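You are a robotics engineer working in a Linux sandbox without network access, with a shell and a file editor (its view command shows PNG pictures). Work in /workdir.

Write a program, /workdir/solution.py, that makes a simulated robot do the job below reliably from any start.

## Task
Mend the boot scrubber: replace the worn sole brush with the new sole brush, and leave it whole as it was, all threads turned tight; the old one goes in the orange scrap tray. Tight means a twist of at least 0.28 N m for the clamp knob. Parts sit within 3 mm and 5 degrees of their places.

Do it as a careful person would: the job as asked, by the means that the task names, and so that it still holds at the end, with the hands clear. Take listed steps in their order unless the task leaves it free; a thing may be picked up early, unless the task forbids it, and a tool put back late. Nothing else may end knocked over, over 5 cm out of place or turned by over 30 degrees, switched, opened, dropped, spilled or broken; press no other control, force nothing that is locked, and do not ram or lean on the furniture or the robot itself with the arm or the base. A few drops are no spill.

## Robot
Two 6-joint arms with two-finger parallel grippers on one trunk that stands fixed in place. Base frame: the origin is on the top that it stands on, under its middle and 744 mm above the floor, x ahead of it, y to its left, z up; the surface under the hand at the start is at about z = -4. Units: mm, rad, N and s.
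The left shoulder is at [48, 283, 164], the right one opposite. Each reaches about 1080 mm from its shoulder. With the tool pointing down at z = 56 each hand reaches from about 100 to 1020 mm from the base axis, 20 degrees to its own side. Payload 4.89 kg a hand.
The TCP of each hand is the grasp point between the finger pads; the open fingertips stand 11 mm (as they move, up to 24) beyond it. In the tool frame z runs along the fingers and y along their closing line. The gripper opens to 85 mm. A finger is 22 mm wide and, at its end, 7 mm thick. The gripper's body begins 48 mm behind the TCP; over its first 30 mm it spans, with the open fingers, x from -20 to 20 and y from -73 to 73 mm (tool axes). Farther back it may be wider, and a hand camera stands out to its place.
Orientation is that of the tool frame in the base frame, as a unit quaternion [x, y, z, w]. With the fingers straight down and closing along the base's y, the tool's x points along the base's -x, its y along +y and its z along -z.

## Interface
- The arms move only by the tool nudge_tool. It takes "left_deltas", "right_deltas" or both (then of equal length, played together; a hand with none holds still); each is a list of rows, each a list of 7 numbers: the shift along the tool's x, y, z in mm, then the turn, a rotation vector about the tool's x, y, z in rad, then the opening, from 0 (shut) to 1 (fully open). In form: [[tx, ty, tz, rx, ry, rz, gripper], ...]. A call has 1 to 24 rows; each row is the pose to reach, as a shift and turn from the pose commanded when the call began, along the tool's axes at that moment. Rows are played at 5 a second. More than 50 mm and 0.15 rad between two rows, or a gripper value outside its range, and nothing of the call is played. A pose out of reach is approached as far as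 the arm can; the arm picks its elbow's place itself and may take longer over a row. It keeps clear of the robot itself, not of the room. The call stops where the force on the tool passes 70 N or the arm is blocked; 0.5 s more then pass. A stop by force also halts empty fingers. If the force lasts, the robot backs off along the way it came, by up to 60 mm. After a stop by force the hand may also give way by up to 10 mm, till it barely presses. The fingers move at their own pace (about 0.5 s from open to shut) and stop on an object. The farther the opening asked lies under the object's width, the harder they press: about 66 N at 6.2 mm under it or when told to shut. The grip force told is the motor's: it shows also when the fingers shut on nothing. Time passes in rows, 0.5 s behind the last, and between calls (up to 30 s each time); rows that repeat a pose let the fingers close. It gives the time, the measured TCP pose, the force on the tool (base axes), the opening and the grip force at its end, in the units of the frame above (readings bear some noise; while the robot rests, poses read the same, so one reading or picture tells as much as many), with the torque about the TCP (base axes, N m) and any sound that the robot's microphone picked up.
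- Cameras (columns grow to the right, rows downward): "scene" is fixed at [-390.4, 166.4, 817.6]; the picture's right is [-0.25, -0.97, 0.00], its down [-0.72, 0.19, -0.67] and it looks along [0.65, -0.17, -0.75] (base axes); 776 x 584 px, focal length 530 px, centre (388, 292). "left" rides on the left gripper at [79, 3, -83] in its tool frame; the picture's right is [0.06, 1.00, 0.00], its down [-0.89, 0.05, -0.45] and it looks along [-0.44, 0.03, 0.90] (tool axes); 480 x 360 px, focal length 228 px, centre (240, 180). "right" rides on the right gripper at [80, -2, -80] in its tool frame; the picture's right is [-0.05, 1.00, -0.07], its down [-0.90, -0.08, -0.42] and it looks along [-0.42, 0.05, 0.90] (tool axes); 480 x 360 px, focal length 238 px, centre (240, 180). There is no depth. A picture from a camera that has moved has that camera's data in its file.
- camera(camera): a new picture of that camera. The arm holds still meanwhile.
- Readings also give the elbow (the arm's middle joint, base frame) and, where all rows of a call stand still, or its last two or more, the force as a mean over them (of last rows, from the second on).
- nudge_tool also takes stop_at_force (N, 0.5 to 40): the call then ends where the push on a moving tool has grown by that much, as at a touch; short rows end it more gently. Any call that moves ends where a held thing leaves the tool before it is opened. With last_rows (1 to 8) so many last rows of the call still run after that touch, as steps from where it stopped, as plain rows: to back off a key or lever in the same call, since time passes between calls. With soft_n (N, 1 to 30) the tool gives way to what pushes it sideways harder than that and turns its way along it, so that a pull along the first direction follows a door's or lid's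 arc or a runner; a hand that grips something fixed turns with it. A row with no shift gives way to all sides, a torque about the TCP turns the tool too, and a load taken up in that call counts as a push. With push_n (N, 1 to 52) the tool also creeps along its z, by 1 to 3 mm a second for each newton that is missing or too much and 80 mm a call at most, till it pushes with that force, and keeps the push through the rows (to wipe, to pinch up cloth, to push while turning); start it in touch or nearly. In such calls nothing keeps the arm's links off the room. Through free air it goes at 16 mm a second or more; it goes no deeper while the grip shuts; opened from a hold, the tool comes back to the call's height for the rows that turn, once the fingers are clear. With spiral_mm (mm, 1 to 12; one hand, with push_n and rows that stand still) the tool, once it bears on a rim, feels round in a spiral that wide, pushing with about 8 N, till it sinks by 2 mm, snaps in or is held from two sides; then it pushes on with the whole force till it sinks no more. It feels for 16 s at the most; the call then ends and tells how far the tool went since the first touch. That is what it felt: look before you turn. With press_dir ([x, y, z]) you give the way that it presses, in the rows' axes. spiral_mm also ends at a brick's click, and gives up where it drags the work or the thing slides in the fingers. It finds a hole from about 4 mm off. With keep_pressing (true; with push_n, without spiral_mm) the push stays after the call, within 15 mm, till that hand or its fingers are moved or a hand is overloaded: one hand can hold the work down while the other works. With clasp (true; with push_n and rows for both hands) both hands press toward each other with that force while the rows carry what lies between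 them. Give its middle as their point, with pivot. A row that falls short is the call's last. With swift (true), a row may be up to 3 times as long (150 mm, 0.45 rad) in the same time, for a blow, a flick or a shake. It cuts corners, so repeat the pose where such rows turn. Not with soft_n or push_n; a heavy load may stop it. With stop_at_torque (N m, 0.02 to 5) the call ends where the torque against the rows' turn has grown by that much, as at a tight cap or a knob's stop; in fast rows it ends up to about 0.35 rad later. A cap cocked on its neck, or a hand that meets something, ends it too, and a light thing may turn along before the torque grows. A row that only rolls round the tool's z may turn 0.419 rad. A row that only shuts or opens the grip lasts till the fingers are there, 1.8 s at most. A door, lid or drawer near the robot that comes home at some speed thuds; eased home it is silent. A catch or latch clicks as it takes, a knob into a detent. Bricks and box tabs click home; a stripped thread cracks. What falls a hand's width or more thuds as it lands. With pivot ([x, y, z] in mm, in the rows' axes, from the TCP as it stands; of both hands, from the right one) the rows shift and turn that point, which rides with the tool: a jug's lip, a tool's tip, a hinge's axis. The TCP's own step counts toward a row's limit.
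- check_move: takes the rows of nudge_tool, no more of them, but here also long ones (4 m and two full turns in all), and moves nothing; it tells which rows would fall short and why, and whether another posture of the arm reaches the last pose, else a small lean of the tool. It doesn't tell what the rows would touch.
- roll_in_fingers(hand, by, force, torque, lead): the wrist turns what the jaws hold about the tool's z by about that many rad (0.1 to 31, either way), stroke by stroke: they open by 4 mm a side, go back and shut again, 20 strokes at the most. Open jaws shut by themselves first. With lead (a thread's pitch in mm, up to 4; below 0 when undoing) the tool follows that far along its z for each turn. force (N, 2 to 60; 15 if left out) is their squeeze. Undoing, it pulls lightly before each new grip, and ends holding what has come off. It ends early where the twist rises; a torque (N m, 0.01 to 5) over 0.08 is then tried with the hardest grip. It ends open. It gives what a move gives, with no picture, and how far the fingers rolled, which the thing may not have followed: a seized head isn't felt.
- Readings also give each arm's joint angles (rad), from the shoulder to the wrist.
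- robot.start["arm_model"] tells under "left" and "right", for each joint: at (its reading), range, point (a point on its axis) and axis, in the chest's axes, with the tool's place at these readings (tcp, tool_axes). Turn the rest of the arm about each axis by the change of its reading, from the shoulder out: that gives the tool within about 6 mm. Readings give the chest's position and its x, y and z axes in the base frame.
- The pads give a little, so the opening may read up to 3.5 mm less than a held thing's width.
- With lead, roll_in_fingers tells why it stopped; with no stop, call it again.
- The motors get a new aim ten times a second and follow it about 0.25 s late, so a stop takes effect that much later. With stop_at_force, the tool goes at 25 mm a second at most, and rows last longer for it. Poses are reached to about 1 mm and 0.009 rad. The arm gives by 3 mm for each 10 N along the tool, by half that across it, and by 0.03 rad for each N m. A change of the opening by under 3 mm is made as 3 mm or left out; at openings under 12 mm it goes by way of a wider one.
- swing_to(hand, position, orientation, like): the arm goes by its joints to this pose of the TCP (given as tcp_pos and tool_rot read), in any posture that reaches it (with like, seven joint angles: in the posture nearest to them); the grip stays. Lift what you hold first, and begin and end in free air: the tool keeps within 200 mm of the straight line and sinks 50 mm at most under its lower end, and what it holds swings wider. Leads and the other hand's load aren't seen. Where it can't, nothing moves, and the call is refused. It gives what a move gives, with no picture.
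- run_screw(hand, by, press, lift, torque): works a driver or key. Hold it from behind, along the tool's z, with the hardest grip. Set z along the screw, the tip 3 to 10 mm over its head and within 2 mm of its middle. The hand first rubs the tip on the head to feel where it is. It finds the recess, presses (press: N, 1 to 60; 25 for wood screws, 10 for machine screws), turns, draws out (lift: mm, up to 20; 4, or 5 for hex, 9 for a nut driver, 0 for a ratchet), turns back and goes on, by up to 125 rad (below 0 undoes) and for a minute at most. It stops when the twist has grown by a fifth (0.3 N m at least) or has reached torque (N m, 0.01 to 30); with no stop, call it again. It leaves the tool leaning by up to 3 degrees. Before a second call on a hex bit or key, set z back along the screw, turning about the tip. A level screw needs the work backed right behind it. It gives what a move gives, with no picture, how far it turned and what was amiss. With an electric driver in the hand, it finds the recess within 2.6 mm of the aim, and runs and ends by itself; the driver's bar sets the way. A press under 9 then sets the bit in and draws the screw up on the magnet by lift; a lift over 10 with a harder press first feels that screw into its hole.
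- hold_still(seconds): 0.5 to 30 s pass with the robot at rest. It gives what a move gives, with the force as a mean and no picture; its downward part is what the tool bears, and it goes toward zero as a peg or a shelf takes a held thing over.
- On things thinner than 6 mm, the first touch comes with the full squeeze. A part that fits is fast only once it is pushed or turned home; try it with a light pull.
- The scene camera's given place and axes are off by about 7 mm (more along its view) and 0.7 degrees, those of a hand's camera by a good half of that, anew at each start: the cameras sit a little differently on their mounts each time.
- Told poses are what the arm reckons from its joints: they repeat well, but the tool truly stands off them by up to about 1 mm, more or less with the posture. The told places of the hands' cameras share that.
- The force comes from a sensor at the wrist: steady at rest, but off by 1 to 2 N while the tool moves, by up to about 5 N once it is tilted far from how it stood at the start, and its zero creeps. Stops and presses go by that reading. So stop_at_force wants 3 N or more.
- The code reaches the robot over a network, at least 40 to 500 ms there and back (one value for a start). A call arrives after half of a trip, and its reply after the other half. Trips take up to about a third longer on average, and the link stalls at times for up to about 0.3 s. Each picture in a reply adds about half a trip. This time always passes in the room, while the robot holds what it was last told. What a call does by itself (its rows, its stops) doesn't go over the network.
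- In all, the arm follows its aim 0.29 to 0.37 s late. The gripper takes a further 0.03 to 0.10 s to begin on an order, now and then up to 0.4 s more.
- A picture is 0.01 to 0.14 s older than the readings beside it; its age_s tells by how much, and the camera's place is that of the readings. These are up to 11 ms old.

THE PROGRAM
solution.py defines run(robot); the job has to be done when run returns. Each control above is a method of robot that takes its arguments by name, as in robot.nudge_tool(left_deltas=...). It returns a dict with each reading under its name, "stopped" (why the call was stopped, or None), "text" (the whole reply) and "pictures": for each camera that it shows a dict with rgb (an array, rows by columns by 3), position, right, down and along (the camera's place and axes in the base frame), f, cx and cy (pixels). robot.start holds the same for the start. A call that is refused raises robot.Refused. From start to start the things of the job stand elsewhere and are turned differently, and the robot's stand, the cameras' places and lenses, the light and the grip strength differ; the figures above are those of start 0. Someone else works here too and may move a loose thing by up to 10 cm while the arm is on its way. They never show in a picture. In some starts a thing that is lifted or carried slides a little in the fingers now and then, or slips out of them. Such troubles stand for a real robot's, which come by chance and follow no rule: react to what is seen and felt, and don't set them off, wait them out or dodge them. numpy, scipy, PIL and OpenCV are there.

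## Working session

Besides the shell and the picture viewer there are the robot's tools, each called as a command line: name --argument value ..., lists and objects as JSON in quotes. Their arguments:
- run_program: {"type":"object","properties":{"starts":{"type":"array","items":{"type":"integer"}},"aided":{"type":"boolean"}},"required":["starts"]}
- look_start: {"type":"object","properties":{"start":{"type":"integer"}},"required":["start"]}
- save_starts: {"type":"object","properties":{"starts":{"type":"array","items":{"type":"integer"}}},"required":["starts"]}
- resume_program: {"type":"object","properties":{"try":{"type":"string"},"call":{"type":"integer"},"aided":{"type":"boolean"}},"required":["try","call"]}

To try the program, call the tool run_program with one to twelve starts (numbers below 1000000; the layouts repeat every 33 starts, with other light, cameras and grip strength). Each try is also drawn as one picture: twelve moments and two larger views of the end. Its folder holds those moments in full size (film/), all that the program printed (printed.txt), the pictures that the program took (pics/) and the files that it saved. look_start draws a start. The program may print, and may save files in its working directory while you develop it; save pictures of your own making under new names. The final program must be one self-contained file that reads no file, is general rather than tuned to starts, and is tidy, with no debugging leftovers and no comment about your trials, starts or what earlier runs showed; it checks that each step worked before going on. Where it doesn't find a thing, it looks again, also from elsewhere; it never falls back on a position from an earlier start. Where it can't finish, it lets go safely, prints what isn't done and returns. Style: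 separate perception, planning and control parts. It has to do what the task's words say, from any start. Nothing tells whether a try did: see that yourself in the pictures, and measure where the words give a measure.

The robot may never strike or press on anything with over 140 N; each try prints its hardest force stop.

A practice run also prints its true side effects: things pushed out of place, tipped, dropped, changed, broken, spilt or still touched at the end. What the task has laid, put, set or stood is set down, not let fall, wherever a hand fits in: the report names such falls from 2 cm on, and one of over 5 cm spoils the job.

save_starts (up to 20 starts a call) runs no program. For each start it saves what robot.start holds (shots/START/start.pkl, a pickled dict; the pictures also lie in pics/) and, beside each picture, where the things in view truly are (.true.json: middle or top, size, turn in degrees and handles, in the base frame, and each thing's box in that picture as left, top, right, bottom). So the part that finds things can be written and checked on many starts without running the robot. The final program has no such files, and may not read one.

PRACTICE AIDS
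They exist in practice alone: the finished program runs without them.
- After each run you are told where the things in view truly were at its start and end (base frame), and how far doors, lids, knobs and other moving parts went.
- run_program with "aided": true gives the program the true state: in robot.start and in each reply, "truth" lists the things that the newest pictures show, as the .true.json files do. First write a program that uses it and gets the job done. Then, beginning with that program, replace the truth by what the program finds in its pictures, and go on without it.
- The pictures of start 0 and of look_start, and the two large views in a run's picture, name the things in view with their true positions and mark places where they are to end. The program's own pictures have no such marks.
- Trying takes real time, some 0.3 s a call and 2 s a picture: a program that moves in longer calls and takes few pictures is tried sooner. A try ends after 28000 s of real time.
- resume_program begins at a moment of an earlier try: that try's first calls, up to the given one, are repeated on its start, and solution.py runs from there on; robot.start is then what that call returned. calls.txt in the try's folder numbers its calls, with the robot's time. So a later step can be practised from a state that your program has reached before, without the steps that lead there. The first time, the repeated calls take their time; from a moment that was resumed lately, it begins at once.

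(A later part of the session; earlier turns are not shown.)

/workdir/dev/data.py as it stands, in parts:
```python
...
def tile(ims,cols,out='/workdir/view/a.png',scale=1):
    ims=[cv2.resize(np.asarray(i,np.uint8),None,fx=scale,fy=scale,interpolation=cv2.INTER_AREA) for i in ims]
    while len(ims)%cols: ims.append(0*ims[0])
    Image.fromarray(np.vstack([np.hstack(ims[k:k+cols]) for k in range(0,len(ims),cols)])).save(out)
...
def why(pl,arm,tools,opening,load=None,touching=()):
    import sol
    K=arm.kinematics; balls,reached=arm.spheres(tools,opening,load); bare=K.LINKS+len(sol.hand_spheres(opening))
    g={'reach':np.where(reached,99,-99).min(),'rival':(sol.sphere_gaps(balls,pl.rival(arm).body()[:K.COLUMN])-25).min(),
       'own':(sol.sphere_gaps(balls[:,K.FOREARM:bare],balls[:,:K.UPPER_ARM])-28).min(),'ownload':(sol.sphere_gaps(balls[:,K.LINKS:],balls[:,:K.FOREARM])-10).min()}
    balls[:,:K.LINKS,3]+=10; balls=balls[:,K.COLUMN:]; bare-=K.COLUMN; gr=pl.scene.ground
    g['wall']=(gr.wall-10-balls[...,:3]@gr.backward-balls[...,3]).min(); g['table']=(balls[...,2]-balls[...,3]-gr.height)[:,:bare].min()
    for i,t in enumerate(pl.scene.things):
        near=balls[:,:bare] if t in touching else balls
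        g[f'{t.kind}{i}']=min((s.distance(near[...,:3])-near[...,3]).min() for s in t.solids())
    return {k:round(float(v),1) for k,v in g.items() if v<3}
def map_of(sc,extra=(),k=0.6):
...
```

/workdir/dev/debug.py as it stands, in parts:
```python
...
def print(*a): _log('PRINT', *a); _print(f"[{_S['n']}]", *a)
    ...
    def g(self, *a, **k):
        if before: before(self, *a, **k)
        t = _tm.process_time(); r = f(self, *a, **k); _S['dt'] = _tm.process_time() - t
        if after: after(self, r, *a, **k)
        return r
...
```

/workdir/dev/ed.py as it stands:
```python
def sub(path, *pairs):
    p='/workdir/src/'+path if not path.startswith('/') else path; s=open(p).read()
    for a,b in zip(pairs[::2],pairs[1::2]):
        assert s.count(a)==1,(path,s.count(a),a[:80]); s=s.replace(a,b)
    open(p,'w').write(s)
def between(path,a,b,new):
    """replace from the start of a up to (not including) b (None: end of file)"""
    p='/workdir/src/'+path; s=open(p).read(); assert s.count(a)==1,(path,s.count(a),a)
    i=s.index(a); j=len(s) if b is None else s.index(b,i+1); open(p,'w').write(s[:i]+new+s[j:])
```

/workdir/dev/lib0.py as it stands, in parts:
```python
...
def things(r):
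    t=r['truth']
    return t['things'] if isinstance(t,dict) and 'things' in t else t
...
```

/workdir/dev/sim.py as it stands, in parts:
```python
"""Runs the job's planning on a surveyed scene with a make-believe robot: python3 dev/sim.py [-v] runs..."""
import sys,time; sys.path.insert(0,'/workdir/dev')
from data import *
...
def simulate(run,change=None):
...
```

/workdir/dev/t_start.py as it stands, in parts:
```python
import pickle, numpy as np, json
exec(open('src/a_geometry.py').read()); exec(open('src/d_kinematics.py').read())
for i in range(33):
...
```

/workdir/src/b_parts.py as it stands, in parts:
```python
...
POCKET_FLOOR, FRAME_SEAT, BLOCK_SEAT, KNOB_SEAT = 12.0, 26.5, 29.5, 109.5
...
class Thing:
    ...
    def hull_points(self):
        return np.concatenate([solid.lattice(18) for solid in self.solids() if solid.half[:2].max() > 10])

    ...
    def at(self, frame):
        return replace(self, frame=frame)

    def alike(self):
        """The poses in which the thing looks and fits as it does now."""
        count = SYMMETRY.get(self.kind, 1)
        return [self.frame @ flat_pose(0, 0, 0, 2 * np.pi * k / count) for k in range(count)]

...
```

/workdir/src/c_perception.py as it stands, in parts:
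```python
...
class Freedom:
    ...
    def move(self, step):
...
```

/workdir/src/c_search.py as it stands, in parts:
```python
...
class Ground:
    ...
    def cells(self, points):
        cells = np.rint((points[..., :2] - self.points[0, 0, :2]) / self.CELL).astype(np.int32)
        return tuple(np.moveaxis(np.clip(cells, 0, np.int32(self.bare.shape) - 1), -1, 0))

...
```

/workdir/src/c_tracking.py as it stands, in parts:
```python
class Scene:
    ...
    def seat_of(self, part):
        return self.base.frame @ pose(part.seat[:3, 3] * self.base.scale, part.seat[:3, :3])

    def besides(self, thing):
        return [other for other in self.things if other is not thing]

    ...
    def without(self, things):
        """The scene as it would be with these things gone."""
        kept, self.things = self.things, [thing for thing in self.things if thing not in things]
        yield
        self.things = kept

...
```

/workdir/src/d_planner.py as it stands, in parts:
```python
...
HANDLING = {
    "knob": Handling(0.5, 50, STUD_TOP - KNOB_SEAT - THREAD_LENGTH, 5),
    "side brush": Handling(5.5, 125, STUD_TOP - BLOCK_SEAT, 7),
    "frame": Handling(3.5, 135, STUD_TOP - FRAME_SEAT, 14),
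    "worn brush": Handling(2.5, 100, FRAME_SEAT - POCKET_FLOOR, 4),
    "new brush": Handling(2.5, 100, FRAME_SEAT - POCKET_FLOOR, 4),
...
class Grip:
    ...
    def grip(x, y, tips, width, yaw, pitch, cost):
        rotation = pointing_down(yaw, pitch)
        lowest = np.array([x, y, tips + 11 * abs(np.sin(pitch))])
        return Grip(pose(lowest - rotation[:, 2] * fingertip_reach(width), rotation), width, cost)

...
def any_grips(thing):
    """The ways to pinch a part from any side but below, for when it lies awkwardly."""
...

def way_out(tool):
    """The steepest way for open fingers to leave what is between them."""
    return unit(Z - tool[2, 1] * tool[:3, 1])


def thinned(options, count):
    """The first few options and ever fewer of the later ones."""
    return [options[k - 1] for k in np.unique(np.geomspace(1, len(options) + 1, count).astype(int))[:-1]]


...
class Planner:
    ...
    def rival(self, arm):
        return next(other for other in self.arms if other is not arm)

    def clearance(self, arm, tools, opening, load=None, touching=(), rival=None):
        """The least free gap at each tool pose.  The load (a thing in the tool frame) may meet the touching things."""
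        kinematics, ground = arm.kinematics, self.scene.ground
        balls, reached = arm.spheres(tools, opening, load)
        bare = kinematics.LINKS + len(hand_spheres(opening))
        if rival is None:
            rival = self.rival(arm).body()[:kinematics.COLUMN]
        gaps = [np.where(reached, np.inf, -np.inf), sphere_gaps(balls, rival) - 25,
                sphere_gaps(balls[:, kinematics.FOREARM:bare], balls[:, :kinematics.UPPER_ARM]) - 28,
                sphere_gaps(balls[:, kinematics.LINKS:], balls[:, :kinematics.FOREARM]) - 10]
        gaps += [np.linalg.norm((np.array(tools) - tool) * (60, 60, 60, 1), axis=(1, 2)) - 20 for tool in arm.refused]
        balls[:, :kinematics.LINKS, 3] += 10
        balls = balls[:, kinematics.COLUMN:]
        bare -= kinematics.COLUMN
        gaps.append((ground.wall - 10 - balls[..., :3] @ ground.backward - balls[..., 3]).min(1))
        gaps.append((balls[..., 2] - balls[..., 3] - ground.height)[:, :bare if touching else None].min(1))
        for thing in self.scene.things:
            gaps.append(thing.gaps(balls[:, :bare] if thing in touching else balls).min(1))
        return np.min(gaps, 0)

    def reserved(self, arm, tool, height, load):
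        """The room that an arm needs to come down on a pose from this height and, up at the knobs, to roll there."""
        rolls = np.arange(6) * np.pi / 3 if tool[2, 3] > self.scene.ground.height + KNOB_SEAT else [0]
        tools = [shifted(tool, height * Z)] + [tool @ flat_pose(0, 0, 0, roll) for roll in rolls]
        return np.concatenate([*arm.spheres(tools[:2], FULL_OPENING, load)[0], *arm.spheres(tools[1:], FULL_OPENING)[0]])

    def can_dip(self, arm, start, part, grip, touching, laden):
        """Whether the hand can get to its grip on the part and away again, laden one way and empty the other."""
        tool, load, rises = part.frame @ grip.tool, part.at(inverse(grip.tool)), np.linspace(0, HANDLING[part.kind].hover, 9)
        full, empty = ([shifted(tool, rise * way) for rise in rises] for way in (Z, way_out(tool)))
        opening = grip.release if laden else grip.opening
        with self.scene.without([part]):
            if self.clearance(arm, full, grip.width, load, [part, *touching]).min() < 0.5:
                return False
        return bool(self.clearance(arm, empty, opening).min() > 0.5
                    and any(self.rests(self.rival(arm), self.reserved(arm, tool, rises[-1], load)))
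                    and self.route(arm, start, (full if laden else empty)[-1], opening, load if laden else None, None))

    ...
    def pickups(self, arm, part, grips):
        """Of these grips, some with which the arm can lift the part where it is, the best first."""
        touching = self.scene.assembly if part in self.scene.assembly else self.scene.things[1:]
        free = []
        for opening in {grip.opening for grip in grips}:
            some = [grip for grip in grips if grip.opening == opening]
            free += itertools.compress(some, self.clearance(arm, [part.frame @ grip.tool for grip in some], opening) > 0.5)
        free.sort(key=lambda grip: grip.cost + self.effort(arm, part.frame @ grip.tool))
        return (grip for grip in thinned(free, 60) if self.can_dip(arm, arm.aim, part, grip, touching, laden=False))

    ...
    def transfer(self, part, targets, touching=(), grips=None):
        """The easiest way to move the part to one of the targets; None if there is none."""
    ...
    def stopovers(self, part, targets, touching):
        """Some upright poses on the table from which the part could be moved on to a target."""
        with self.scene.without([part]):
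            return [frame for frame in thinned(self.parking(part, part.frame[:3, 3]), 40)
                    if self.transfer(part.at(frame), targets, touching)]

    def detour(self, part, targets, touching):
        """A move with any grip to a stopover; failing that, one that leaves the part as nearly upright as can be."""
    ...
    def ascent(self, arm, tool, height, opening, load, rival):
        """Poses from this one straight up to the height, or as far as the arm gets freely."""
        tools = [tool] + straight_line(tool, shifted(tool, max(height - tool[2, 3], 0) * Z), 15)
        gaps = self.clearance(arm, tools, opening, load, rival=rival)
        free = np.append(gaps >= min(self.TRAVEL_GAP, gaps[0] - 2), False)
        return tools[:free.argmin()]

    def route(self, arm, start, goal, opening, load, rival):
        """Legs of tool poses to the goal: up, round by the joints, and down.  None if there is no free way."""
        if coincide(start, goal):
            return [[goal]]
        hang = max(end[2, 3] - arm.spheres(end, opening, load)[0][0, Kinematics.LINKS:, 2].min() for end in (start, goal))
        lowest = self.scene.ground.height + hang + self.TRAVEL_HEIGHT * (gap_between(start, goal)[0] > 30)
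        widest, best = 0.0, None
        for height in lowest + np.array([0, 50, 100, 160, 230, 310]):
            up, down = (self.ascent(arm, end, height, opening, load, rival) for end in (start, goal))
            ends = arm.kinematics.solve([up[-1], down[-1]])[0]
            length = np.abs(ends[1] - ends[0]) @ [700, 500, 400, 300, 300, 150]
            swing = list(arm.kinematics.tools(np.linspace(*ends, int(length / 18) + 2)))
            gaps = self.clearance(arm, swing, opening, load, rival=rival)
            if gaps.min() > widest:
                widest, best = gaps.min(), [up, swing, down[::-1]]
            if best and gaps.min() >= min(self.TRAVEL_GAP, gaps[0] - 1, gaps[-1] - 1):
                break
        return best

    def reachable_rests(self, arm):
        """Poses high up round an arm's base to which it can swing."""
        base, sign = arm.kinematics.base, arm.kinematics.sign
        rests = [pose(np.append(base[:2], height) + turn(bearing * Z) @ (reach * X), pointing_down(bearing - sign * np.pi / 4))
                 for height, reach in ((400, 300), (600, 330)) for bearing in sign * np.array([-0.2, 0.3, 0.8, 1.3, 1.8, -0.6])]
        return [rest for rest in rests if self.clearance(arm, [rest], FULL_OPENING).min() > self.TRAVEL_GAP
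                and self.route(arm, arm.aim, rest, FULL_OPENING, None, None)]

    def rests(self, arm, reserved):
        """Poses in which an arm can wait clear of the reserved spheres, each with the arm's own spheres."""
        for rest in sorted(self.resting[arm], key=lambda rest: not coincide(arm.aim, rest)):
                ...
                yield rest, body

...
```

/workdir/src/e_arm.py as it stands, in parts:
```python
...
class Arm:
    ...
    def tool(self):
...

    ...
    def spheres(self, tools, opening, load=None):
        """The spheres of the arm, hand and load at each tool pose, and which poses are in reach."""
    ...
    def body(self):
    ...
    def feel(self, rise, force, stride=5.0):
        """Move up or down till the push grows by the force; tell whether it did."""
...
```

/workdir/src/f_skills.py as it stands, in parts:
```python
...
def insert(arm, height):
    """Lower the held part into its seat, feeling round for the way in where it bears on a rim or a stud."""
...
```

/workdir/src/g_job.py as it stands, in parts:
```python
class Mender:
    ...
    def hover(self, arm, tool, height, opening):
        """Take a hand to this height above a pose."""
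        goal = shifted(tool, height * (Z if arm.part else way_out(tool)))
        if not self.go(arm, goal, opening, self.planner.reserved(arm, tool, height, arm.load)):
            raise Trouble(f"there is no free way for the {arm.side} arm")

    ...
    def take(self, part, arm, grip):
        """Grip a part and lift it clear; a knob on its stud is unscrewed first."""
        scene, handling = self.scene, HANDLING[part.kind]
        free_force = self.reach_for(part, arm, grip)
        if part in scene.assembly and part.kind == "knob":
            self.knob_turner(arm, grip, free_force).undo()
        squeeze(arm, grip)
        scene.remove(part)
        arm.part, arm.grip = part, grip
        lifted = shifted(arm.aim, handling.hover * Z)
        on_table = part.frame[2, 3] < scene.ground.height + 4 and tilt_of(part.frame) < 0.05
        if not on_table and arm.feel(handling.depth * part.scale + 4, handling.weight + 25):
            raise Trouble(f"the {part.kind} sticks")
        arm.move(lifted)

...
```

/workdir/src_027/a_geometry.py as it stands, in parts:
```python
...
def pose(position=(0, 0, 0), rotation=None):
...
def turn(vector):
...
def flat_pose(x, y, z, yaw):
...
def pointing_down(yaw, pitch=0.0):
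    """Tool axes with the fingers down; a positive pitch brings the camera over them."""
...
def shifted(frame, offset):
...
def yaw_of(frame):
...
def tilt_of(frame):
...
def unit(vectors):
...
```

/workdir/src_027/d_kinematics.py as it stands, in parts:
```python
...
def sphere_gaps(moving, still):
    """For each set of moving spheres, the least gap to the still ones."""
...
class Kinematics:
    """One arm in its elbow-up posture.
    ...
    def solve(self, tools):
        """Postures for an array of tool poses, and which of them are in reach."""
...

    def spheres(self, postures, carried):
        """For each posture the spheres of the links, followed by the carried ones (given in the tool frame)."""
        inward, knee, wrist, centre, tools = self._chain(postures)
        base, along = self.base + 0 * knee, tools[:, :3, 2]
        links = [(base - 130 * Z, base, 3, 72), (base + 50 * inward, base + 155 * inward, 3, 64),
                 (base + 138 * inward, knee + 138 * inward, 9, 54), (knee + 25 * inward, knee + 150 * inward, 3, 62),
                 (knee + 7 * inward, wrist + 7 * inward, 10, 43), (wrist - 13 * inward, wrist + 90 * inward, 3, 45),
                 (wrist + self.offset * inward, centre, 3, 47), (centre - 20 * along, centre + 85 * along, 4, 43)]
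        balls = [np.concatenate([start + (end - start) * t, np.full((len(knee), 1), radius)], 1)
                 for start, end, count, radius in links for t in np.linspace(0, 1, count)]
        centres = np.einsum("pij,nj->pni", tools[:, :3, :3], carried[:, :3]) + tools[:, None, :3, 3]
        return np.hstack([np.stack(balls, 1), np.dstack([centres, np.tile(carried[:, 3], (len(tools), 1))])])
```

```bash
cd /workdir && cat > /tmp/e.py <<'EOF'
import sys; sys.path.insert(0,'/workdir/dev')
from ed import *
between('d_planner.py','def way_out(tool):','def thinned(','''def way_out(tool, laden=False):
    """The way in which a hand leaves a grip, with or without the part: steeply, or along the fingers if they lean far."""
    if tool[2, 2] > -0.85:
        return -tool[:3, 2]
    return Z if laden else unit(Z - tool[2, 1] * tool[:3, 1])


''')
sub('d_planner.py','''        gaps = [np.where(reached, np.inf, -np.inf), sphere_gaps(balls, rival) - 25,
                sphere_gaps(balls[:, kinematics.FOREARM:bare], balls[:, :kinematics.UPPER_ARM]) - 28,
                sphere_gaps(balls[:, kinematics.LINKS:], balls[:, :kinematics.FOREARM]) - 10]
''','''        padding = np.outer(np.arange(balls.shape[1]) < bare, (0, 0, 0, 1))
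        gaps = [np.where(reached, np.inf, -np.inf), sphere_gaps(balls + 25 * padding, rival),
                sphere_gaps(balls[:, kinematics.FOREARM:bare], balls[:, :kinematics.UPPER_ARM]) - 28,
                sphere_gaps((balls + 10 * padding)[:, kinematics.LINKS:], balls[:, :kinematics.FOREARM])]
''',
'''    def reserved(self, arm, tool, height, load):
        """The room that an arm needs to come down on a pose from this height and, up at the knobs, to roll there."""
        rolls = np.arange(6) * np.pi / 3 if tool[2, 3] > self.scene.ground.height + KNOB_SEAT else [0]
        tools = [shifted(tool, height * Z)] + [tool @ flat_pose(0, 0, 0, roll) for roll in rolls]
''','''    def reserved(self, arm, tool, above, load):
        """The room that an arm needs to come down on a pose from the one above and, up at the knobs, to roll there."""
        rolls = np.arange(6) * np.pi / 3 if tool[2, 3] > self.scene.ground.height + KNOB_SEAT else [0]
        tools = [above] + [tool @ flat_pose(0, 0, 0, roll) for roll in rolls]
''',
'''for way in (Z, way_out(tool)))''','''for way in (Z if laden else way_out(tool, True), way_out(tool)))''',
'''self.reserved(arm, tool, rises[-1], load)''','''self.reserved(arm, tool, full[-1], load)''',
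'''        touching = self.scene.assembly if part in self.scene.assembly else self.scene.things[1:]
''','''        hull = np.pad(part.hull_points(), ((0, 0), (0, 1)))
        touching = [thing for thing in self.scene.things if thing.gaps(hull).min() < 8 or {part, thing} <= {*self.scene.assembly}]
''')
sub('g_job.py','self.planner.reserved(arm, tool, height, arm.load)','self.planner.reserved(arm, tool, goal, arm.load)',
'''        lifted = shifted(arm.aim, handling.hover * Z)
        on_table = part.frame[2, 3] < scene.ground.height + 4 and tilt_of(part.frame) < 0.05
        if not on_table and arm.feel(handling.depth * part.scale + 4, handling.weight + 25):
''','''        way = way_out(part.frame @ grip.tool, laden=True)
        freed, lifted = (shifted(arm.aim, rise * way) for rise in (handling.depth * part.scale + 4, handling.hover))
        on_table = part.frame[2, 3] < scene.ground.height + 4 and tilt_of(part.frame) < 0.05
        if not on_table and arm.move(freed, stride=5, stop_at_force=handling.weight + 25):
''')
EOF
python3 /tmp/e.py && cat > dev/t17.py <<'EOF'
"""Monte Carlo: new brush moved by up to 10 cm."""
import sys; sys.path.insert(0,'/workdir/dev')
from sim import *
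class Halt(Exception): pass
def until_new(run):
    box={}
    def ch(m):
        box['m']=m
        def mount(p): raise Halt
        m.mount=mount
    try: simulate(run,ch)
    except Halt: pass
    m=box['m']; del m.mount; return m
if __name__=='__main__':
  rng=np.random.default_rng(0)
  for run in sys.argv[1:]:
    m=until_new(run); sc,pl=m.scene,m.planner; b=next(t for t in sc.things if t.kind=='new brush'); F=b.frame; out=[]; t0=time.time()
    while len(out)<14:
        a=rng.uniform(0,7); r=rng.uniform(40,100); b.frame=shifted(F,r*np.array([np.cos(a),np.sin(a),0])); h=np.pad(b.hull_points(),((0,0),(0,1)))
        if min(t.gaps(h).min() for t in sc.besides(b))<3 or np.linalg.norm(h[:,:2]-(60,-420),axis=1).min()<85 or not sc.ground.top[sc.ground.cells(h)].all(): continue
        places=b.at(sc.seat_of(b)).alike()
        if pl.transfer(b,places,sc.assembly): out.append('.')
        elif pl.detour(b,places,sc.assembly): out.append('d')
        else: out.append(' X%s '%b.frame[:2,3])
    print(run,F[:2,3],'%.0f'%np.degrees(yaw_of(F)),''.join(out),'%.0fs'%(time.time()-t0),flush=True)
EOF
(python3 dev/t17.py 023_start{0,3,4,8,10,12,14,19} > /tmp/a.txt 2>&1 & python3 dev/t17.py 023_start{22,24,25,29} 027_start{5,7,9,2} 025_start{1,6} > /tmp/b.txt 2>&1; wait); cat /tmp/a.txt /tmp/b.txt
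```

```text
Still running in the background as job /tmp/bash_jobs.1000/84e62c4e197e (pid 6484).
```

```bash
cat /tmp/a.txt /tmp/b.txt
```

```text
023_start0 [ 147. -257.] 78 .............. 8s
023_start3 [  12. -265.] -22 ........d..... 16s
023_start4 [ 210. -305.] 45 .............. 6s
023_start8 [ 198. -296.] 2 .............. 6s
023_start10 [ 241. -418.] -59  X[ 210. -378.] d........... X[ 188. -392.]  30s
023_start12 [ 312. -384.] 88 .............. 4s
023_start14 [ 426. -459.] -11 ...d.......... 22s
023_start19 [377.   4.] -77 .............. 4s
023_start22 [ 245. -347.] -7 d.....d. X[ 243. -426.] . X[ 252. -426.] d. X[ 159. -310.]  336s
023_start24 [408. -16.] 79 .............. 4s
023_start25 [ 274. -325.] -14 ...........d.. 24s
023_start29 [ 333. -149.] -74 .............. 5s
027_start5 [ 231. -396.] 75 .... X[ 178. -449.]  X[ 192. -419.] . X[ 184. -456.] .... X[ 184. -412.] . 32s
027_start7 [ 298. -344.] 65 .............. 5s
027_start9 [ 248. -398.] 32 .............. 6s
027_start2 [ 363. -216.] 19 ........d..... 13s
025_start1 [ 320. -337.] -8 ......d....... 16s
```

```bash
cd /workdir && kill -- -$(cat /tmp/bash_jobs.1000/84e62c4e197e/pid); cat > dev/t16.py <<'EOF'
import sys; sys.path.insert(0,'/workdir/dev')
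from t17 import *
from collections import Counter
def why_dip(pl,arm,part,grip,touching,laden=False):
    tool, load, rises = part.frame @ grip.tool, part.at(inverse(grip.tool)), np.linspace(0, HANDLING[part.kind].hover, 9)
    full, empty = ([shifted(tool, rise * way) for rise in rises] for way in (Z if laden else way_out(tool,True), way_out(tool)))
    opening = grip.release if laden else grip.opening
    with pl.scene.without([part]):
        a=pl.clearance(arm, full, grip.width, load, [part, *touching]); wa=why(pl,arm,full,grip.width,load,[part,*touching])
    b=pl.clearance(arm, empty, opening)
    return f"{grip.tool[:3,3]} z{np.round(grip.tool[:3,2],1).tolist()} x{np.round(grip.tool[:3,0],1).tolist()} full {a.min():.0f}@{a.argmin()} {wa} empty {b.min():.0f}@{b.argmin()} {why(pl,arm,empty,opening)} rests {len(list(pl.rests(pl.rival(arm), pl.reserved(arm, tool, full[-1], load))))} route {bool(pl.route(arm, arm.aim, empty[-1], opening, None, None))}"
def explain(m,b,n=3):
    sc,pl=m.scene,m.planner; grips=any_grips(b)
    for arm in m.arms:
        c=np.array([pl.clearance(arm,[b.frame@g.tool],g.opening)[0] for g in grips])
        print(arm.side,(c>0.5).sum(),'pickups',len(list(pl.pickups(arm,b,grips))))
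        for i in np.argsort(-c)[:n]: print('    ',why_dip(pl,arm,b,grips[i],[]))
if __name__=='__main__':
  for run,ps in (('027_start5',[(178,-449),(192,-419)]),('023_start10',[(210,-378)]),('023_start22',[(243,-426),(159,-310)])):
    m=until_new(run); b=next(t for t in m.scene.things if t.kind=='new brush')
    for p in ps:
        b.frame[:2,3]=p; print(run,p); explain(m,b)
EOF
python3 - <<'EOF'
import sys; sys.path.insert(0,'/workdir/dev')
from ed import *
sub('/workdir/dev/data.py',"'rival':(sol.sphere_gaps(balls,pl.rival(arm).body()[:K.COLUMN])-25).min(),","'rival':(sol.sphere_gaps(balls+25*pad,pl.rival(arm).body()[:K.COLUMN])).min(),",
"(sol.sphere_gaps(balls[:,K.LINKS:],balls[:,:K.FOREARM])-10).min()}","(sol.sphere_gaps((balls+10*pad)[:,K.LINKS:],balls[:,:K.FOREARM])).min()}",
"    g={'reach'","    pad=np.outer(np.arange(balls.shape[1]) < bare, (0, 0, 0, 1))\n    g={'reach'")
EOF
time python3 dev/t16.py
```

```text
027_start5 (178, -449)
left 3 pickups 0
     [78.  0. 20.] z[-0.5, 0.0, -0.9] x[0.9, 0.0, -0.5] full -1@0 {'table': -1.3} empty 1@0 {'table': 1.2} rests 0 route True
     [78.  0. 20.] z[-0.5, 0.0, -0.9] x[-0.9, 0.0, 0.5] full -1@0 {'table': -1.3} empty 1@0 {'table': 1.2} rests 0 route True
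     [74.  0. 22.] z[-0.3, 0.0, -1.0] x[1.0, 0.0, -0.3] full 0@0 {'rival': 2.5, 'table': 0.3} empty -1@4 {'rival': -0.9} rests 0 route True
right 0 pickups 0
     [-83.   0.  11.] z[0.9, 0.0, -0.5] x[0.5, 0.0, 0.9] full -7@0 {'table': -7.0, 'mast0': 0.3} empty -6@0 {'table': -5.5, 'mast0': 1.7} rests 12 route True
     [81.  0. 14.] z[-0.7, 0.0, -0.7] x[-0.7, 0.0, 0.7] full -11@2 {'table': -6.1, 'mast0': 2.0, 'base2': -11.0} empty -11@2 {'table': -4.0, 'base2': -11.0} rests 12 route True
     [81.  0. 11.] z[-0.7, 0.0, -0.7] x[-0.7, 0.0, 0.7] full -12@2 {'table': -9.6, 'mast0': -0.5, 'base2': -12.2} empty -12@2 {'table': -7.5, 'mast0': -0.3, 'base2': -12.2} rests 12 route True
027_start5 (192, -419)
left 15 pickups 0
     [43.  0. 27.] z[-0.5, 0.0, -0.9] x[0.9, 0.0, -0.5] full 6@0 {} empty 6@0 {} rests 0 route True
     [43.  0. 27.] z[-0.5, 0.0, -0.9] x[-0.9, 0.0, 0.5] full 6@0 {} empty 6@0 {} rests 0 route True
     [70.  0. 22.] z[0.0, 0.0, -1.0] x[1.0, 0.0, 0.0] full 2@0 {'table': 2.1} empty 5@0 {} rests 0 route True
right 0 pickups 0
     [78.  0. 20.] z[-0.5, 0.0, -0.9] x[0.9, 0.0, -0.5] full -1@0 {'table': -1.3, 'base2': -1.2} empty -1@0 {'table': 1.2, 'base2': -1.2} rests 12 route True
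     [78.  0. 20.] z[-0.5, 0.0, -0.9] x[-0.9, 0.0, 0.5] full -1@0 {'table': -1.3, 'base2': -1.2} empty -1@0 {'table': 1.2, 'base2': -1.2} rests 12 route True
     [83.  0. 11.] z[-0.9, 0.0, -0.5] x[-0.5, 0.0, 0.9] full -13@4 {'table': -7.0, 'base2': -12.5} empty -15@4 {'table': -5.5, 'base2': -14.8} rests 12 route True
023_start10 (210, -378)
left 12 pickups 5
     [33.  0. 26.] z[0.0, 0.0, -1.0] x[-1.0, 0.0, -0.0] full 3@0 {'mast0': 3.0} empty 6@6 {} rests 1 route True
     [62.  0. 25.] z[0.3, 0.0, -1.0] x[-1.0, 0.0, -0.3] full 3@0 {'mast0': 3.0} empty 6@0 {} rests 1 route True
     [37.  0. 25.] z[-0.3, 0.0, -1.0] x[-1.0, 0.0, 0.3] full -inf@1 {'reach': -99.0, 'mast0': 3.0} empty -inf@1 {'reach': -99.0} rests 1 route False
right 2 pickups 1
     [47.  0. 21.] z[-0.9, 0.0, -0.5] x[-0.5, 0.0, 0.9] full 3@0 {'table': 2.7, 'mast0': 3.0} empty 4@0 {} rests 12 route True
     [47.  0. 18.] z[-0.9, 0.0, -0.5] x[-0.5, 0.0, 0.9] full -1@0 {'table': -0.6, 'mast0': 3.0} empty 1@0 {'table': 0.8} rests 12 route True
     [47.  0. 15.] z[-0.9, 0.0, -0.5] x[-0.5, 0.0, 0.9] full -4@0 {'table': -3.9, 'mast0': 3.0} empty -3@0 {'table': -2.5} rests 12 route True
023_start22 (243, -426)
left 10 pickups 0
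     [-33.   0.  29.] z[0.0, 0.0, -1.0] x[1.0, 0.0, 0.0] full 8@0 {} empty 6@0 {} rests 1 route False
     [-29.   0.  29.] z[-0.3, 0.0, -1.0] x[1.0, 0.0, -0.3] full 7@0 {} empty 6@0 {} rests 2 route False
     [-33.   0.  26.] z[0.0, 0.0, -1.0] x[1.0, 0.0, 0.0] full 5@0 {} empty 6@0 {} rests 1 route False
right 1 pickups 0
     [-58.   0.  24.] z[-0.5, 0.0, -0.9] x[0.9, 0.0, -0.5] full -12@8 {'own': -12.4, 'table': 1.7, 'side brush6': 2.3} empty -14@8 {'own': -14.3, 'new brush4': 1.6, 'side brush7': 2.3} rests 12 route False
     [-55.   0.  25.] z[-0.7, 0.0, -0.7] x[-0.7, 0.0, 0.7] full 0@0 {'own': 0.3, 'side brush6': 0.3} empty 0@0 {'own': 0.3, 'side brush7': 0.4} rests 12 route True
     [-25.   0.  24.] z[-0.5, 0.0, -0.9] x[0.9, 0.0, -0.5] full -2@0 {'table': 1.7, 'side brush6': -2.1} empty -2@0 {'side brush7': -2.3} rests 12 route True
023_start22 (159, -310)
left 42 pickups 0
     [33.  0. 29.] z[0.0, 0.0, -1.0] x[1.0, 0.0, 0.0] full 8@0 {} empty 6@0 {} rests 1 route False
     [41.  0. 27.] z[-0.5, 0.0, -0.9] x[-0.9, 0.0, 0.5] full 5@0 {} empty 6@0 {} rests 1 route False
     [41.  0. 27.] z[-0.5, 0.0, -0.9] x[0.9, 0.0, -0.5] full 5@0 {} empty 6@0 {} rests 1 route False
right 6 pickups 3
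     [44.  0. 25.] z[-0.7, 0.0, -0.7] x[-0.7, 0.0, 0.7] full 4@0 {} empty 6@0 {} rests 12 route True
     [47.  0. 21.] z[-0.9, 0.0, -0.5] x[-0.5, 0.0, 0.9] full 3@0 {'table': 2.8} empty 4@0 {} rests 12 route True
     [44.  0. 21.] z[-0.7, 0.0, -0.7] x[-0.7, 0.0, 0.7] full 0@0 {'table': 0.4} empty 2@0 {'table': 2.3} rests 12 route True
real	0m46.786s
user	0m46.864s
sys	0m0.722s
```

```bash
cd /workdir && cat > dev/t18.py <<'EOF'
import sys; sys.path.insert(0,'/workdir/dev')
from t16 import *
def why_route(pl,arm,start,goal,opening,load):
    hang = max(end[2, 3] - arm.spheres(end, opening, load)[0][0, Kinematics.LINKS:, 2].min() for end in (start, goal))
    lowest = pl.scene.ground.height + hang + pl.TRAVEL_HEIGHT
    for height in lowest + np.array([0, 100, 310]):
        up, down = (pl.ascent(arm, end, height, opening, load, None) for end in (start, goal))
        ends = arm.kinematics.solve([up[-1], down[-1]])[0]
        swing = list(arm.kinematics.tools(np.linspace(*ends, 30))); g=pl.clearance(arm,swing,opening,load)
        print('     h %.0f'%height,up[-1][:3,3],down[-1][:3,3],g.argmin(),why(pl,arm,swing,opening,load))
if __name__=='__main__':
  maps=[]
  for run,p in (('027_start5',(192,-419)),('023_start10',(210,-378)),('023_start22',(159,-310))):
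    m=until_new(run); sc,pl=m.scene,m.planner; b=next(t for t in m.scene.things if t.kind=='new brush'); b.frame[:2,3]=p; print(run,p); maps.append(map_of(sc,k=0.4))
    grips=any_grips(b); L,R=m.arms
    c=np.array([pl.clearance(L,[b.frame@g.tool],g.opening)[0] for g in grips]); g=grips[c.argmax()]; tool=b.frame@g.tool; above=shifted(tool,100*Z); load=b.at(inverse(g.tool))
    res=pl.reserved(L,tool,above,load); base,sign=R.kinematics.base,R.kinematics.sign
    for height,reach in ((400,300),(600,330),(800,300)):
        out=[]
        for bearing in sign*np.array([-1.4,-1,-0.6,-0.2,0.3,0.8,1.3,1.8,2.3,2.8]):
            rest=pose(np.append(base[:2], height) + turn(bearing * Z) @ (reach * X), pointing_down(bearing - sign * np.pi / 4))
            body,ok=R.spheres(rest,85); out.append(sphere_gaps(body[0][3:],res) if ok else -999)
        print('  ',height,np.array(out))
    why_route(pl,L,L.aim,above,g.opening,None)
    st=pl.stopovers(b,b.at(sc.seat_of(b)).alike(),sc.assembly); print('stopovers',len(st),[s[:2,3] for s in st[:6]])
    for arm in m.arms:
      for g in list(pl.pickups(arm,b,grips))[:1]:
        tool=b.frame@g.tool; above=shifted(tool,100*way_out(tool,True)); load=b.at(inverse(g.tool))
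        with sc.without([b]):
          ok=[s for s in st if pl.clearance(arm,[s@g.tool],g.release)>0.5]; print(arm.side,'free targets',len(ok))
          for s in ok[:2]: print(why_dip(pl,arm,b.at(s),g,[],True)); why_route(pl,arm,above,shifted(s@g.tool,100*Z),g.release,load)
  tile(maps,3)
EOF
time python3 dev/t18.py
```

```text
027_start5 (192, -419)
   400 [  59.   41.    2.  -15.  -60.  -69.  -62.  -27.   10. -999.]
   600 [  61.   43.   23.  -10.  -58.  -70.  -51.  -29.    7. -999.]
   800 [-999 -999 -999 -999 -999 -999 -999 -999 -999 -999]
     h 106 [277. 189. 124.] [ 203. -378.  123.] 23 {}
     h 206 [277. 189. 206.] [ 203. -378.  206.] 29 {}
     h 416 [277. 189. 416.] [ 203. -378.  416.] 0 {}
stopovers 24 [array([ 150., -625.]), array([ 150., -625.]), array([ 150., -650.]), array([ 150., -650.]), array([ 175., -625.]), array([ 175., -625.])]
023_start10 (210, -378)
   400 [  35.  -31.   -9.   14.  -32.  -78.  -81.  -76.   -2. -999.]
   600 [  82.   68.   49.   19.  -41.  -74.  -72.  -32.   17. -999.]
   800 [-999 -999 -999 -999 -999 -999 -999 -999 -999 -999]
     h 101 [354. 360. 400.] [ 227. -406.  118.] 29 {}
     h 201 [354. 360. 400.] [ 227. -406.  201.] 0 {}
     h 411 [354. 360. 411.] [ 227. -406.  250.] 29 {}
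stopovers 28 [array([ 325., -575.]), array([ 325., -575.]), array([ 325., -600.]), array([ 275., -575.]), array([ 275., -575.]), array([ 275., -575.])]
left free targets 0
right free targets 13
[47.  0. 21.] z[-0.9, 0.0, -0.5] x[-0.5, 0.0, 0.9] full 3@0 {'table': 2.7} empty 3@0 {} rests 12 route False
     h 108 [ 278. -493.  108.] [ 348. -616.  113.] 0 {}
     h 208 [ 278. -493.  107.] [ 348. -616.  208.] 0 {}
     h 418 [ 278. -493.  108.] [ 348. -616.  418.] 0 {}
[47.  0. 21.] z[-0.9, 0.0, -0.5] x[-0.5, 0.0, 0.9] full 3@0 {'table': 2.7} empty 3@0 {} rests 12 route False
     h 108 [ 278. -493.  108.] [ 252. -616.  113.] 9 {}
     h 208 [ 278. -493.  107.] [ 252. -616.  208.] 13 {'ownload': -8.2}
     h 418 [ 278. -493.  108.] [ 252. -616.  418.] 6 {}
023_start22 (159, -310)
   400 [  23.  -30.   -5.  -33.  -80.  -75.  -68.   12.   61. -999.]
   600 [  37.   21.   -3.  -31.  -74.  -77.  -18.   34.   58. -999.]
   800 [-999 -999 -999 -999 -999 -999 -999 -999 -999 -999]
     h 108 [ -8. 712. 400.] [ 192. -314.  128.] 19 {'wall': -121.9, 'leaflet1': -15.7}
     h 208 [ -8. 712. 400.] [ 192. -314.  208.] 19 {'wall': -111.5, 'leaflet1': -4.2}
     h 418 [ -8. 712. 418.] [ 192. -314.  418.] 19 {'wall': -110.9}
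stopovers 23 [array([ 350., -350.]), array([ 300., -425.]), array([ 350., -350.]), array([ 300., -300.]), array([150., 100.]), array([ 350., -275.])]
right free targets 2
[14.  0. 21.] z[-0.9, 0.0, -0.5] x[-0.5, 0.0, 0.9] full 2@0 {'wall': 2.4, 'table': 2.8} empty -84@8 {'wall': -84.2} rests 12 route False
     h 115 [ 259. -322.  115.] [ 314. -300.  120.] 29 {'wall': 2.4}
     h 215 [ 259. -322.  215.] [ 314. -300.  215.] 29 {'wall': 2.4}
     h 425 [ 259. -322.  425.] [ 314. -300.  425.] 29 {'wall': 2.4}
[14.  0. 21.] z[-0.9, 0.0, -0.5] x[-0.5, 0.0, 0.9] full 3@0 {'table': 2.8} empty -39@8 {'wall': -39.2, 'leaflet1': -6.9} rests 12 route False
     h 115 [ 259. -322.  115.] [ 312. -393.  120.] 29 {}
     h 215 [ 259. -322.  215.] [ 312. -393.  215.] 0 {}
     h 425 [ 259. -322.  425.] [ 312. -393.  382.] 29 {}
real	1m45.515s
user	1m45.240s
sys	0m0.874s
```

View /workdir/view/a.png

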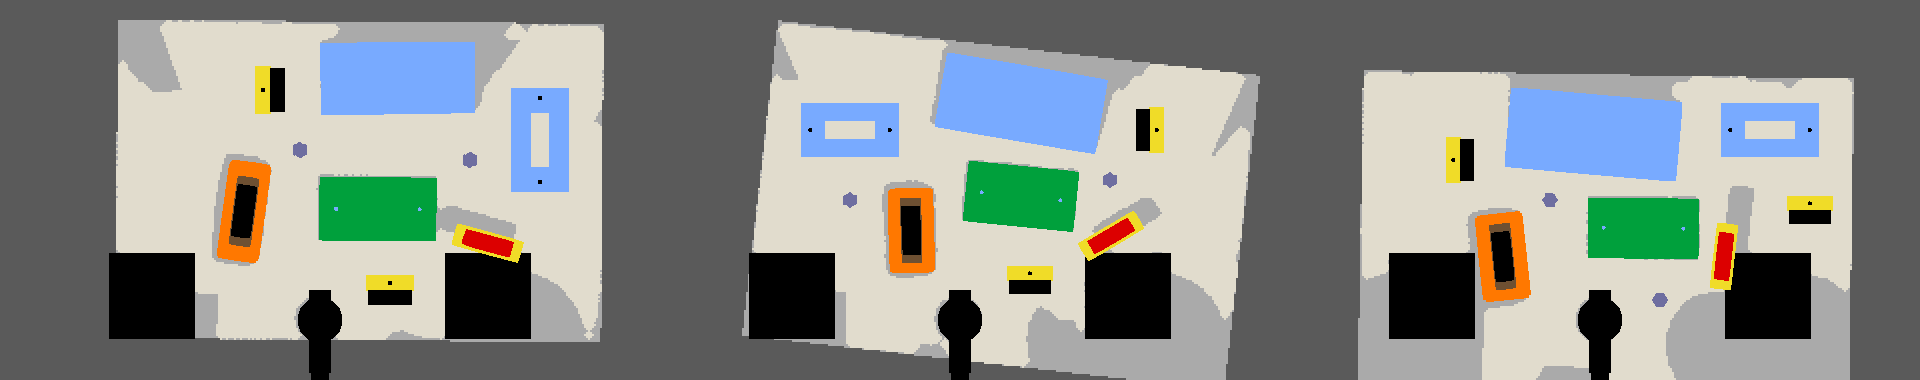

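```bash
cd /workdir && cat > /tmp/e.py <<'EOF'
import sys; sys.path.insert(0,'/workdir/dev')
from ed import *
sub('d_planner.py','''        for height in lowest + np.array([0, 50, 100, 160, 230, 310]):
            up, down = (self.ascent(arm, end, height, opening, load, rival) for end in (start, goal))
            ends = arm.kinematics.solve([up[-1], down[-1]])[0]
            length = np.abs(ends[1] - ends[0]) @ [700, 500, 400, 300, 300, 150]
            swing = list(arm.kinematics.tools(np.linspace(*ends, int(length / 18) + 2)))
''','''        for drawn_in, rise in itertools.product((False, True), (0, 50, 100, 160, 230, 310)):
            up, down = (self.ascent(arm, end, lowest + rise, opening, load, rival) for end in (start, goal))
            swing = arm.kinematics.swing(up[-1], down[-1], drawn_in)
''','''np.array([-0.2, 0.3, 0.8, 1.3, 1.8, -0.6])]''','''np.array([-0.2, 0.3, 0.8, 1.3, 1.8, -0.6, -1.0, 2.3, -1.4])]''')
sub('d_kinematics.py','''    def spheres(self, postures, carried):''','''    def swing(self, first, second, drawn_in):
        """Tool poses between two, with all joints moving at once or else with the base turning while the arm is drawn in."""
        ends = self.solve([first, second])[0]
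        via = ends.mean(0)
        if drawn_in:
            near, far = np.argsort([np.linalg.norm(tool[:2, 3] - self.base[:2]) for tool in (first, second)])
            via = np.append(ends[far, 0], ends[near, 1:])
        postures = [ends[0]]
        for goal in (via, ends[1]):
            length = np.abs(goal - postures[-1]) @ [700, 500, 400, 300, 300, 150]
            postures += list(np.linspace(postures[-1], goal, int(length / 18) + 2)[1:])
        return list(self.tools(postures))

    def spheres(self, postures, carried):''')
sub('/workdir/dev/t17.py','    while len(out)<14:','    for _ in range(300):\n        if len(out)>=14: break')
EOF
python3 /tmp/e.py; (timeout 560 python3 dev/t17.py 023_start{10,22} 027_start9 > /tmp/a.txt 2>&1 & timeout 560 python3 dev/t17.py 027_start{5,5,10} 025_start{6,3} 023_start8 > /tmp/b.txt 2>&1; wait); cat /tmp/a.txt /tmp/b.txt
```

```text
023_start10 [ 241. -418.] -59 ............d. 14s
023_start22 [ 245. -347.] -7 .............. 8s
027_start9 [ 248. -398.] 32 .............. 6s
027_start5 [ 231. -396.] 75 .. X[ 193. -471.] ......d.. X[ 181. -426.]  X[ 192. -441.]  32s
027_start5 [ 231. -396.] 75 d.. X[ 202. -487.]  X[ 195. -489.] ...d..... 41s
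027_start10 [ 242. -419.] -59  X[ 193. -375.] ............ X[ 183. -388.]  27s
025_start6 [ 256. -426.] -60 .. X[ 181. -359.] ...d.....d. 23s
025_start3 [  12. -266.] -22 ....d...d..... 29s
023_start8 [ 198. -296.] 2 .............. 5s
```

```bash
cd /workdir && cat > dev/t19.py <<'EOF'
import sys; sys.path.insert(0,'/workdir/dev')
from t18 import *
def deep(m,b):
    sc,pl=m.scene,m.planner; grips=any_grips(b); explain(m,b,2)
    st=pl.stopovers(b,b.at(sc.seat_of(b)).alike(),sc.assembly); print('stopovers',len(st),sorted({tuple(s[:2,3].round()) .__repr__().replace('np.float64','') for s in st}))
    for arm in m.arms:
      for g in list(pl.pickups(arm,b,grips))[:1]:
        tool=b.frame@g.tool; above=shifted(tool,100*way_out(tool,True)); load=b.at(inverse(g.tool))
        with sc.without([b]):
          ok=[s for s in st if pl.clearance(arm,[s@g.tool],g.release)>0.5]; print(arm.side,'free targets',len(ok))
          for s in ok[:2]: print(why_dip(pl,arm,b.at(s),g,[],True)); why_route(pl,arm,above,shifted(s@g.tool,100*Z),g.release,load)
if __name__=='__main__':
  for run,ps in (('027_start5',[(193,-471),(202,-487)]),('027_start10',[(193,-375)])):
    m=until_new(run); b=next(t for t in m.scene.things if t.kind=='new brush')
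    for p in ps:
        b.frame[:2,3]=p; print(run,p); deep(m,b)
EOF
time python3 dev/t19.py
```

```text
027_start5 (193, -471)
left 4 pickups 0
     [74.  0. 22.] z[-0.3, 0.0, -1.0] x[1.0, 0.0, -0.3] full 0@0 {'table': 0.3} empty 1@4 {'rival': 0.9} rests 3 route True
     [74.  0. 22.] z[-0.3, 0.0, -1.0] x[-1.0, 0.0, 0.3] full 0@0 {'table': 0.3} empty 1@4 {'rival': 0.9} rests 3 route True
right 0 pickups 0
     [-83.   0.  11.] z[0.9, 0.0, -0.5] x[0.5, 0.0, 0.9] full -7@0 {'table': -7.0} empty -6@0 {'table': -5.5} rests 18 route True
     [-48.   0.  11.] z[0.9, 0.0, -0.5] x[0.5, 0.0, 0.9] full -7@0 {'own': -4.5, 'table': -7.0, 'mast0': 0.3} empty -6@0 {'own': -4.5, 'table': -5.5, 'mast0': 1.7} rests 18 route True
stopovers 21 ['((125.0), (-650.0))', '((150.0), (-625.0))', '((150.0), (-650.0))', '((175.0), (-600.0))', '((175.0), (-625.0))', '((175.0), (-650.0))', '((250.0), (-475.0))', '((250.0), (-525.0))', '((250.0), (-550.0))', '((250.0), (-575.0))', '((275.0), (-475.0))', '((300.0), (-400.0))', '((425.0), (-175.0))', '((450.0), (350.0))', '((475.0), (300.0))']
027_start5 (202, -487)
left 4 pickups 0
     [74.  0. 22.] z[-0.3, 0.0, -1.0] x[1.0, 0.0, -0.3] full 0@0 {'table': 0.3} empty 3@0 {} rests 4 route True
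     [74.  0. 22.] z[-0.3, 0.0, -1.0] x[-1.0, 0.0, 0.3] full 0@0 {'table': 0.3} empty 3@0 {} rests 4 route True
right 2 pickups 1
     [-48.   0.  22.] z[0.9, 0.0, -0.5] x[0.5, 0.0, 0.9] full 4@0 {} empty 5@0 {} rests 18 route True
     [-48.   0.  18.] z[0.9, 0.0, -0.5] x[0.5, 0.0, 0.9] full 0@0 {'table': 0.0} empty 1@0 {'table': 1.5} rests 18 route True
stopovers 24 ['((125.0), (-650.0))', '((150.0), (-625.0))', '((150.0), (-650.0))', '((175.0), (-600.0))', '((175.0), (-625.0))', '((200.0), (-600.0))', '((200.0), (-625.0))', '((225.0), (-575.0))', '((250.0), (-525.0))', '((250.0), (-550.0))', '((250.0), (-575.0))', '((275.0), (-550.0))', '((475.0), (-375.0))', '((475.0), (375.0))', '((475.0), (450.0))', '((525.0), (350.0))', '((625.0), (300.0))']
right free targets 11
[-48.   0.  22.] z[0.9, 0.0, -0.5] x[0.5, 0.0, 0.9] full 4@0 {} empty 4@0 {} rests 18 route True
     h 112 [ 166. -617.   89.] [ 198. -625.  117.] 10 {'ownload': -0.9}
     h 212 [ 166. -617.   96.] [ 198. -625.  212.] 9 {'ownload': -2.0}
     h 422 [ 166. -617.   97.] [ 198. -625.  335.] 7 {'ownload': 2.8}
[-48.   0.  22.] z[0.9, 0.0, -0.5] x[0.5, 0.0, 0.9] full 2@1 {'ownload': 1.9} empty 2@0 {'ownload': 1.9} rests 18 route True
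     h 112 [ 166. -617.   89.] [ 198. -650.  117.] 29 {'ownload': 1.9}
     h 212 [ 166. -617.   96.] [ 198. -650.  212.] 29 {'ownload': 1.9}
     h 422 [ 166. -617.   97.] [ 198. -650.  364.] 29 {'ownload': 1.0}
027_start10 (193, -375)
left 5 pickups 1
     [66.  0. 23.] z[0.0, 0.0, -1.0] x[-1.0, 0.0, -0.0] full 2@0 {'table': 1.7, 'mast0': 3.0} empty 4@0 {} rests 4 route True
     [37.  0. 25.] z[-0.3, 0.0, -1.0] x[-1.0, 0.0, 0.3] full -inf@4 {'reach': -99.0, 'mast0': 3.0} empty -inf@4 {'reach': -99.0, 'rival': 1.2} rests 4 route False
right 2 pickups 1
     [47.  0. 21.] z[-0.9, 0.0, -0.5] x[-0.5, 0.0, 0.9] full 3@0 {'table': 2.7, 'mast0': 3.0} empty 4@0 {} rests 18 route True
     [47.  0. 18.] z[-0.9, 0.0, -0.5] x[-0.5, 0.0, 0.9] full -1@0 {'table': -0.6, 'mast0': 3.0} empty 1@0 {'table': 0.8} rests 18 route True
stopovers 28 ['((200.0), (-600.0))', '((225.0), (-525.0))', '((225.0), (-625.0))', '((250.0), (-575.0))', '((250.0), (-600.0))', '((275.0), (-550.0))', '((275.0), (-575.0))', '((300.0), (-550.0))', '((300.0), (-600.0))', '((300.0), (-625.0))', '((325.0), (-550.0))', '((325.0), (-575.0))', '((325.0), (-600.0))', '((325.0), (-625.0))', '((350.0), (-600.0))', '((350.0), (-625.0))', '((375.0), (-600.0))', '((475.0), (-625.0))', '((625.0), (250.0))']
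left free targets 2
[66.  0. 23.] z[0.0, 0.0, -1.0] x[-1.0, 0.0, -0.0] full 2@0 {'table': 1.7} empty 3@1 {'rival': 2.8} rests 5 route True
     h 110 [ 227. -432.  115.] [ 225. -459.  115.] 8 {'rival': -51.6}
     h 210 [ 227. -432.  196.] [ 225. -459.  115.] 8 {'rival': -52.8}
     h 420 [ 227. -432.  202.] [ 225. -459.  115.] 8 {'rival': -52.2}
[66.  0. 23.] z[0.0, 0.0, -1.0] x[-1.0, 0.0, -0.0] full 2@0 {'table': 1.7} empty 3@0 {} rests 18 route True
     h 110 [ 227. -432.  115.] [625. 316. 115.] 14 {'wall': -25.9, 'leaflet1': -40.4, 'base2': -0.1}
     h 210 [ 227. -432.  196.] [625. 316. 210.] 22 {'wall': -29.3, 'leaflet1': -7.7}
     h 420 [ 227. -432.  202.] [625. 316. 420.] 22 {'wall': -21.3}
right free targets 9
[47.  0. 21.] z[-0.9, 0.0, -0.5] x[-0.5, 0.0, 0.9] full 3@0 {'table': 2.7} empty 3@0 {} rests 18 route False
     h 108 [ 261. -490.   93.] [ 348. -616.  113.] 0 {}
     h 208 [ 261. -490.   92.] [ 348. -616.  208.] 0 {}
     h 418 [ 261. -490.   93.] [ 348. -616.  418.] 0 {}
[47.  0. 21.] z[-0.9, 0.0, -0.5] x[-0.5, 0.0, 0.9] full 3@0 {'table': 2.7} empty 3@0 {} rests 18 route True
     h 108 [ 261. -490.   97.] [ 252. -616.  113.] 10 {}
     h 208 [ 261. -490.   92.] [ 252. -616.  208.] 14 {'ownload': -12.5}
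     h 418 [ 261. -490.   93.] [ 252. -616.  418.] 7 {'ownload': -1.4}
real	0m49.103s
user	0m49.247s
sys	0m0.440s
```

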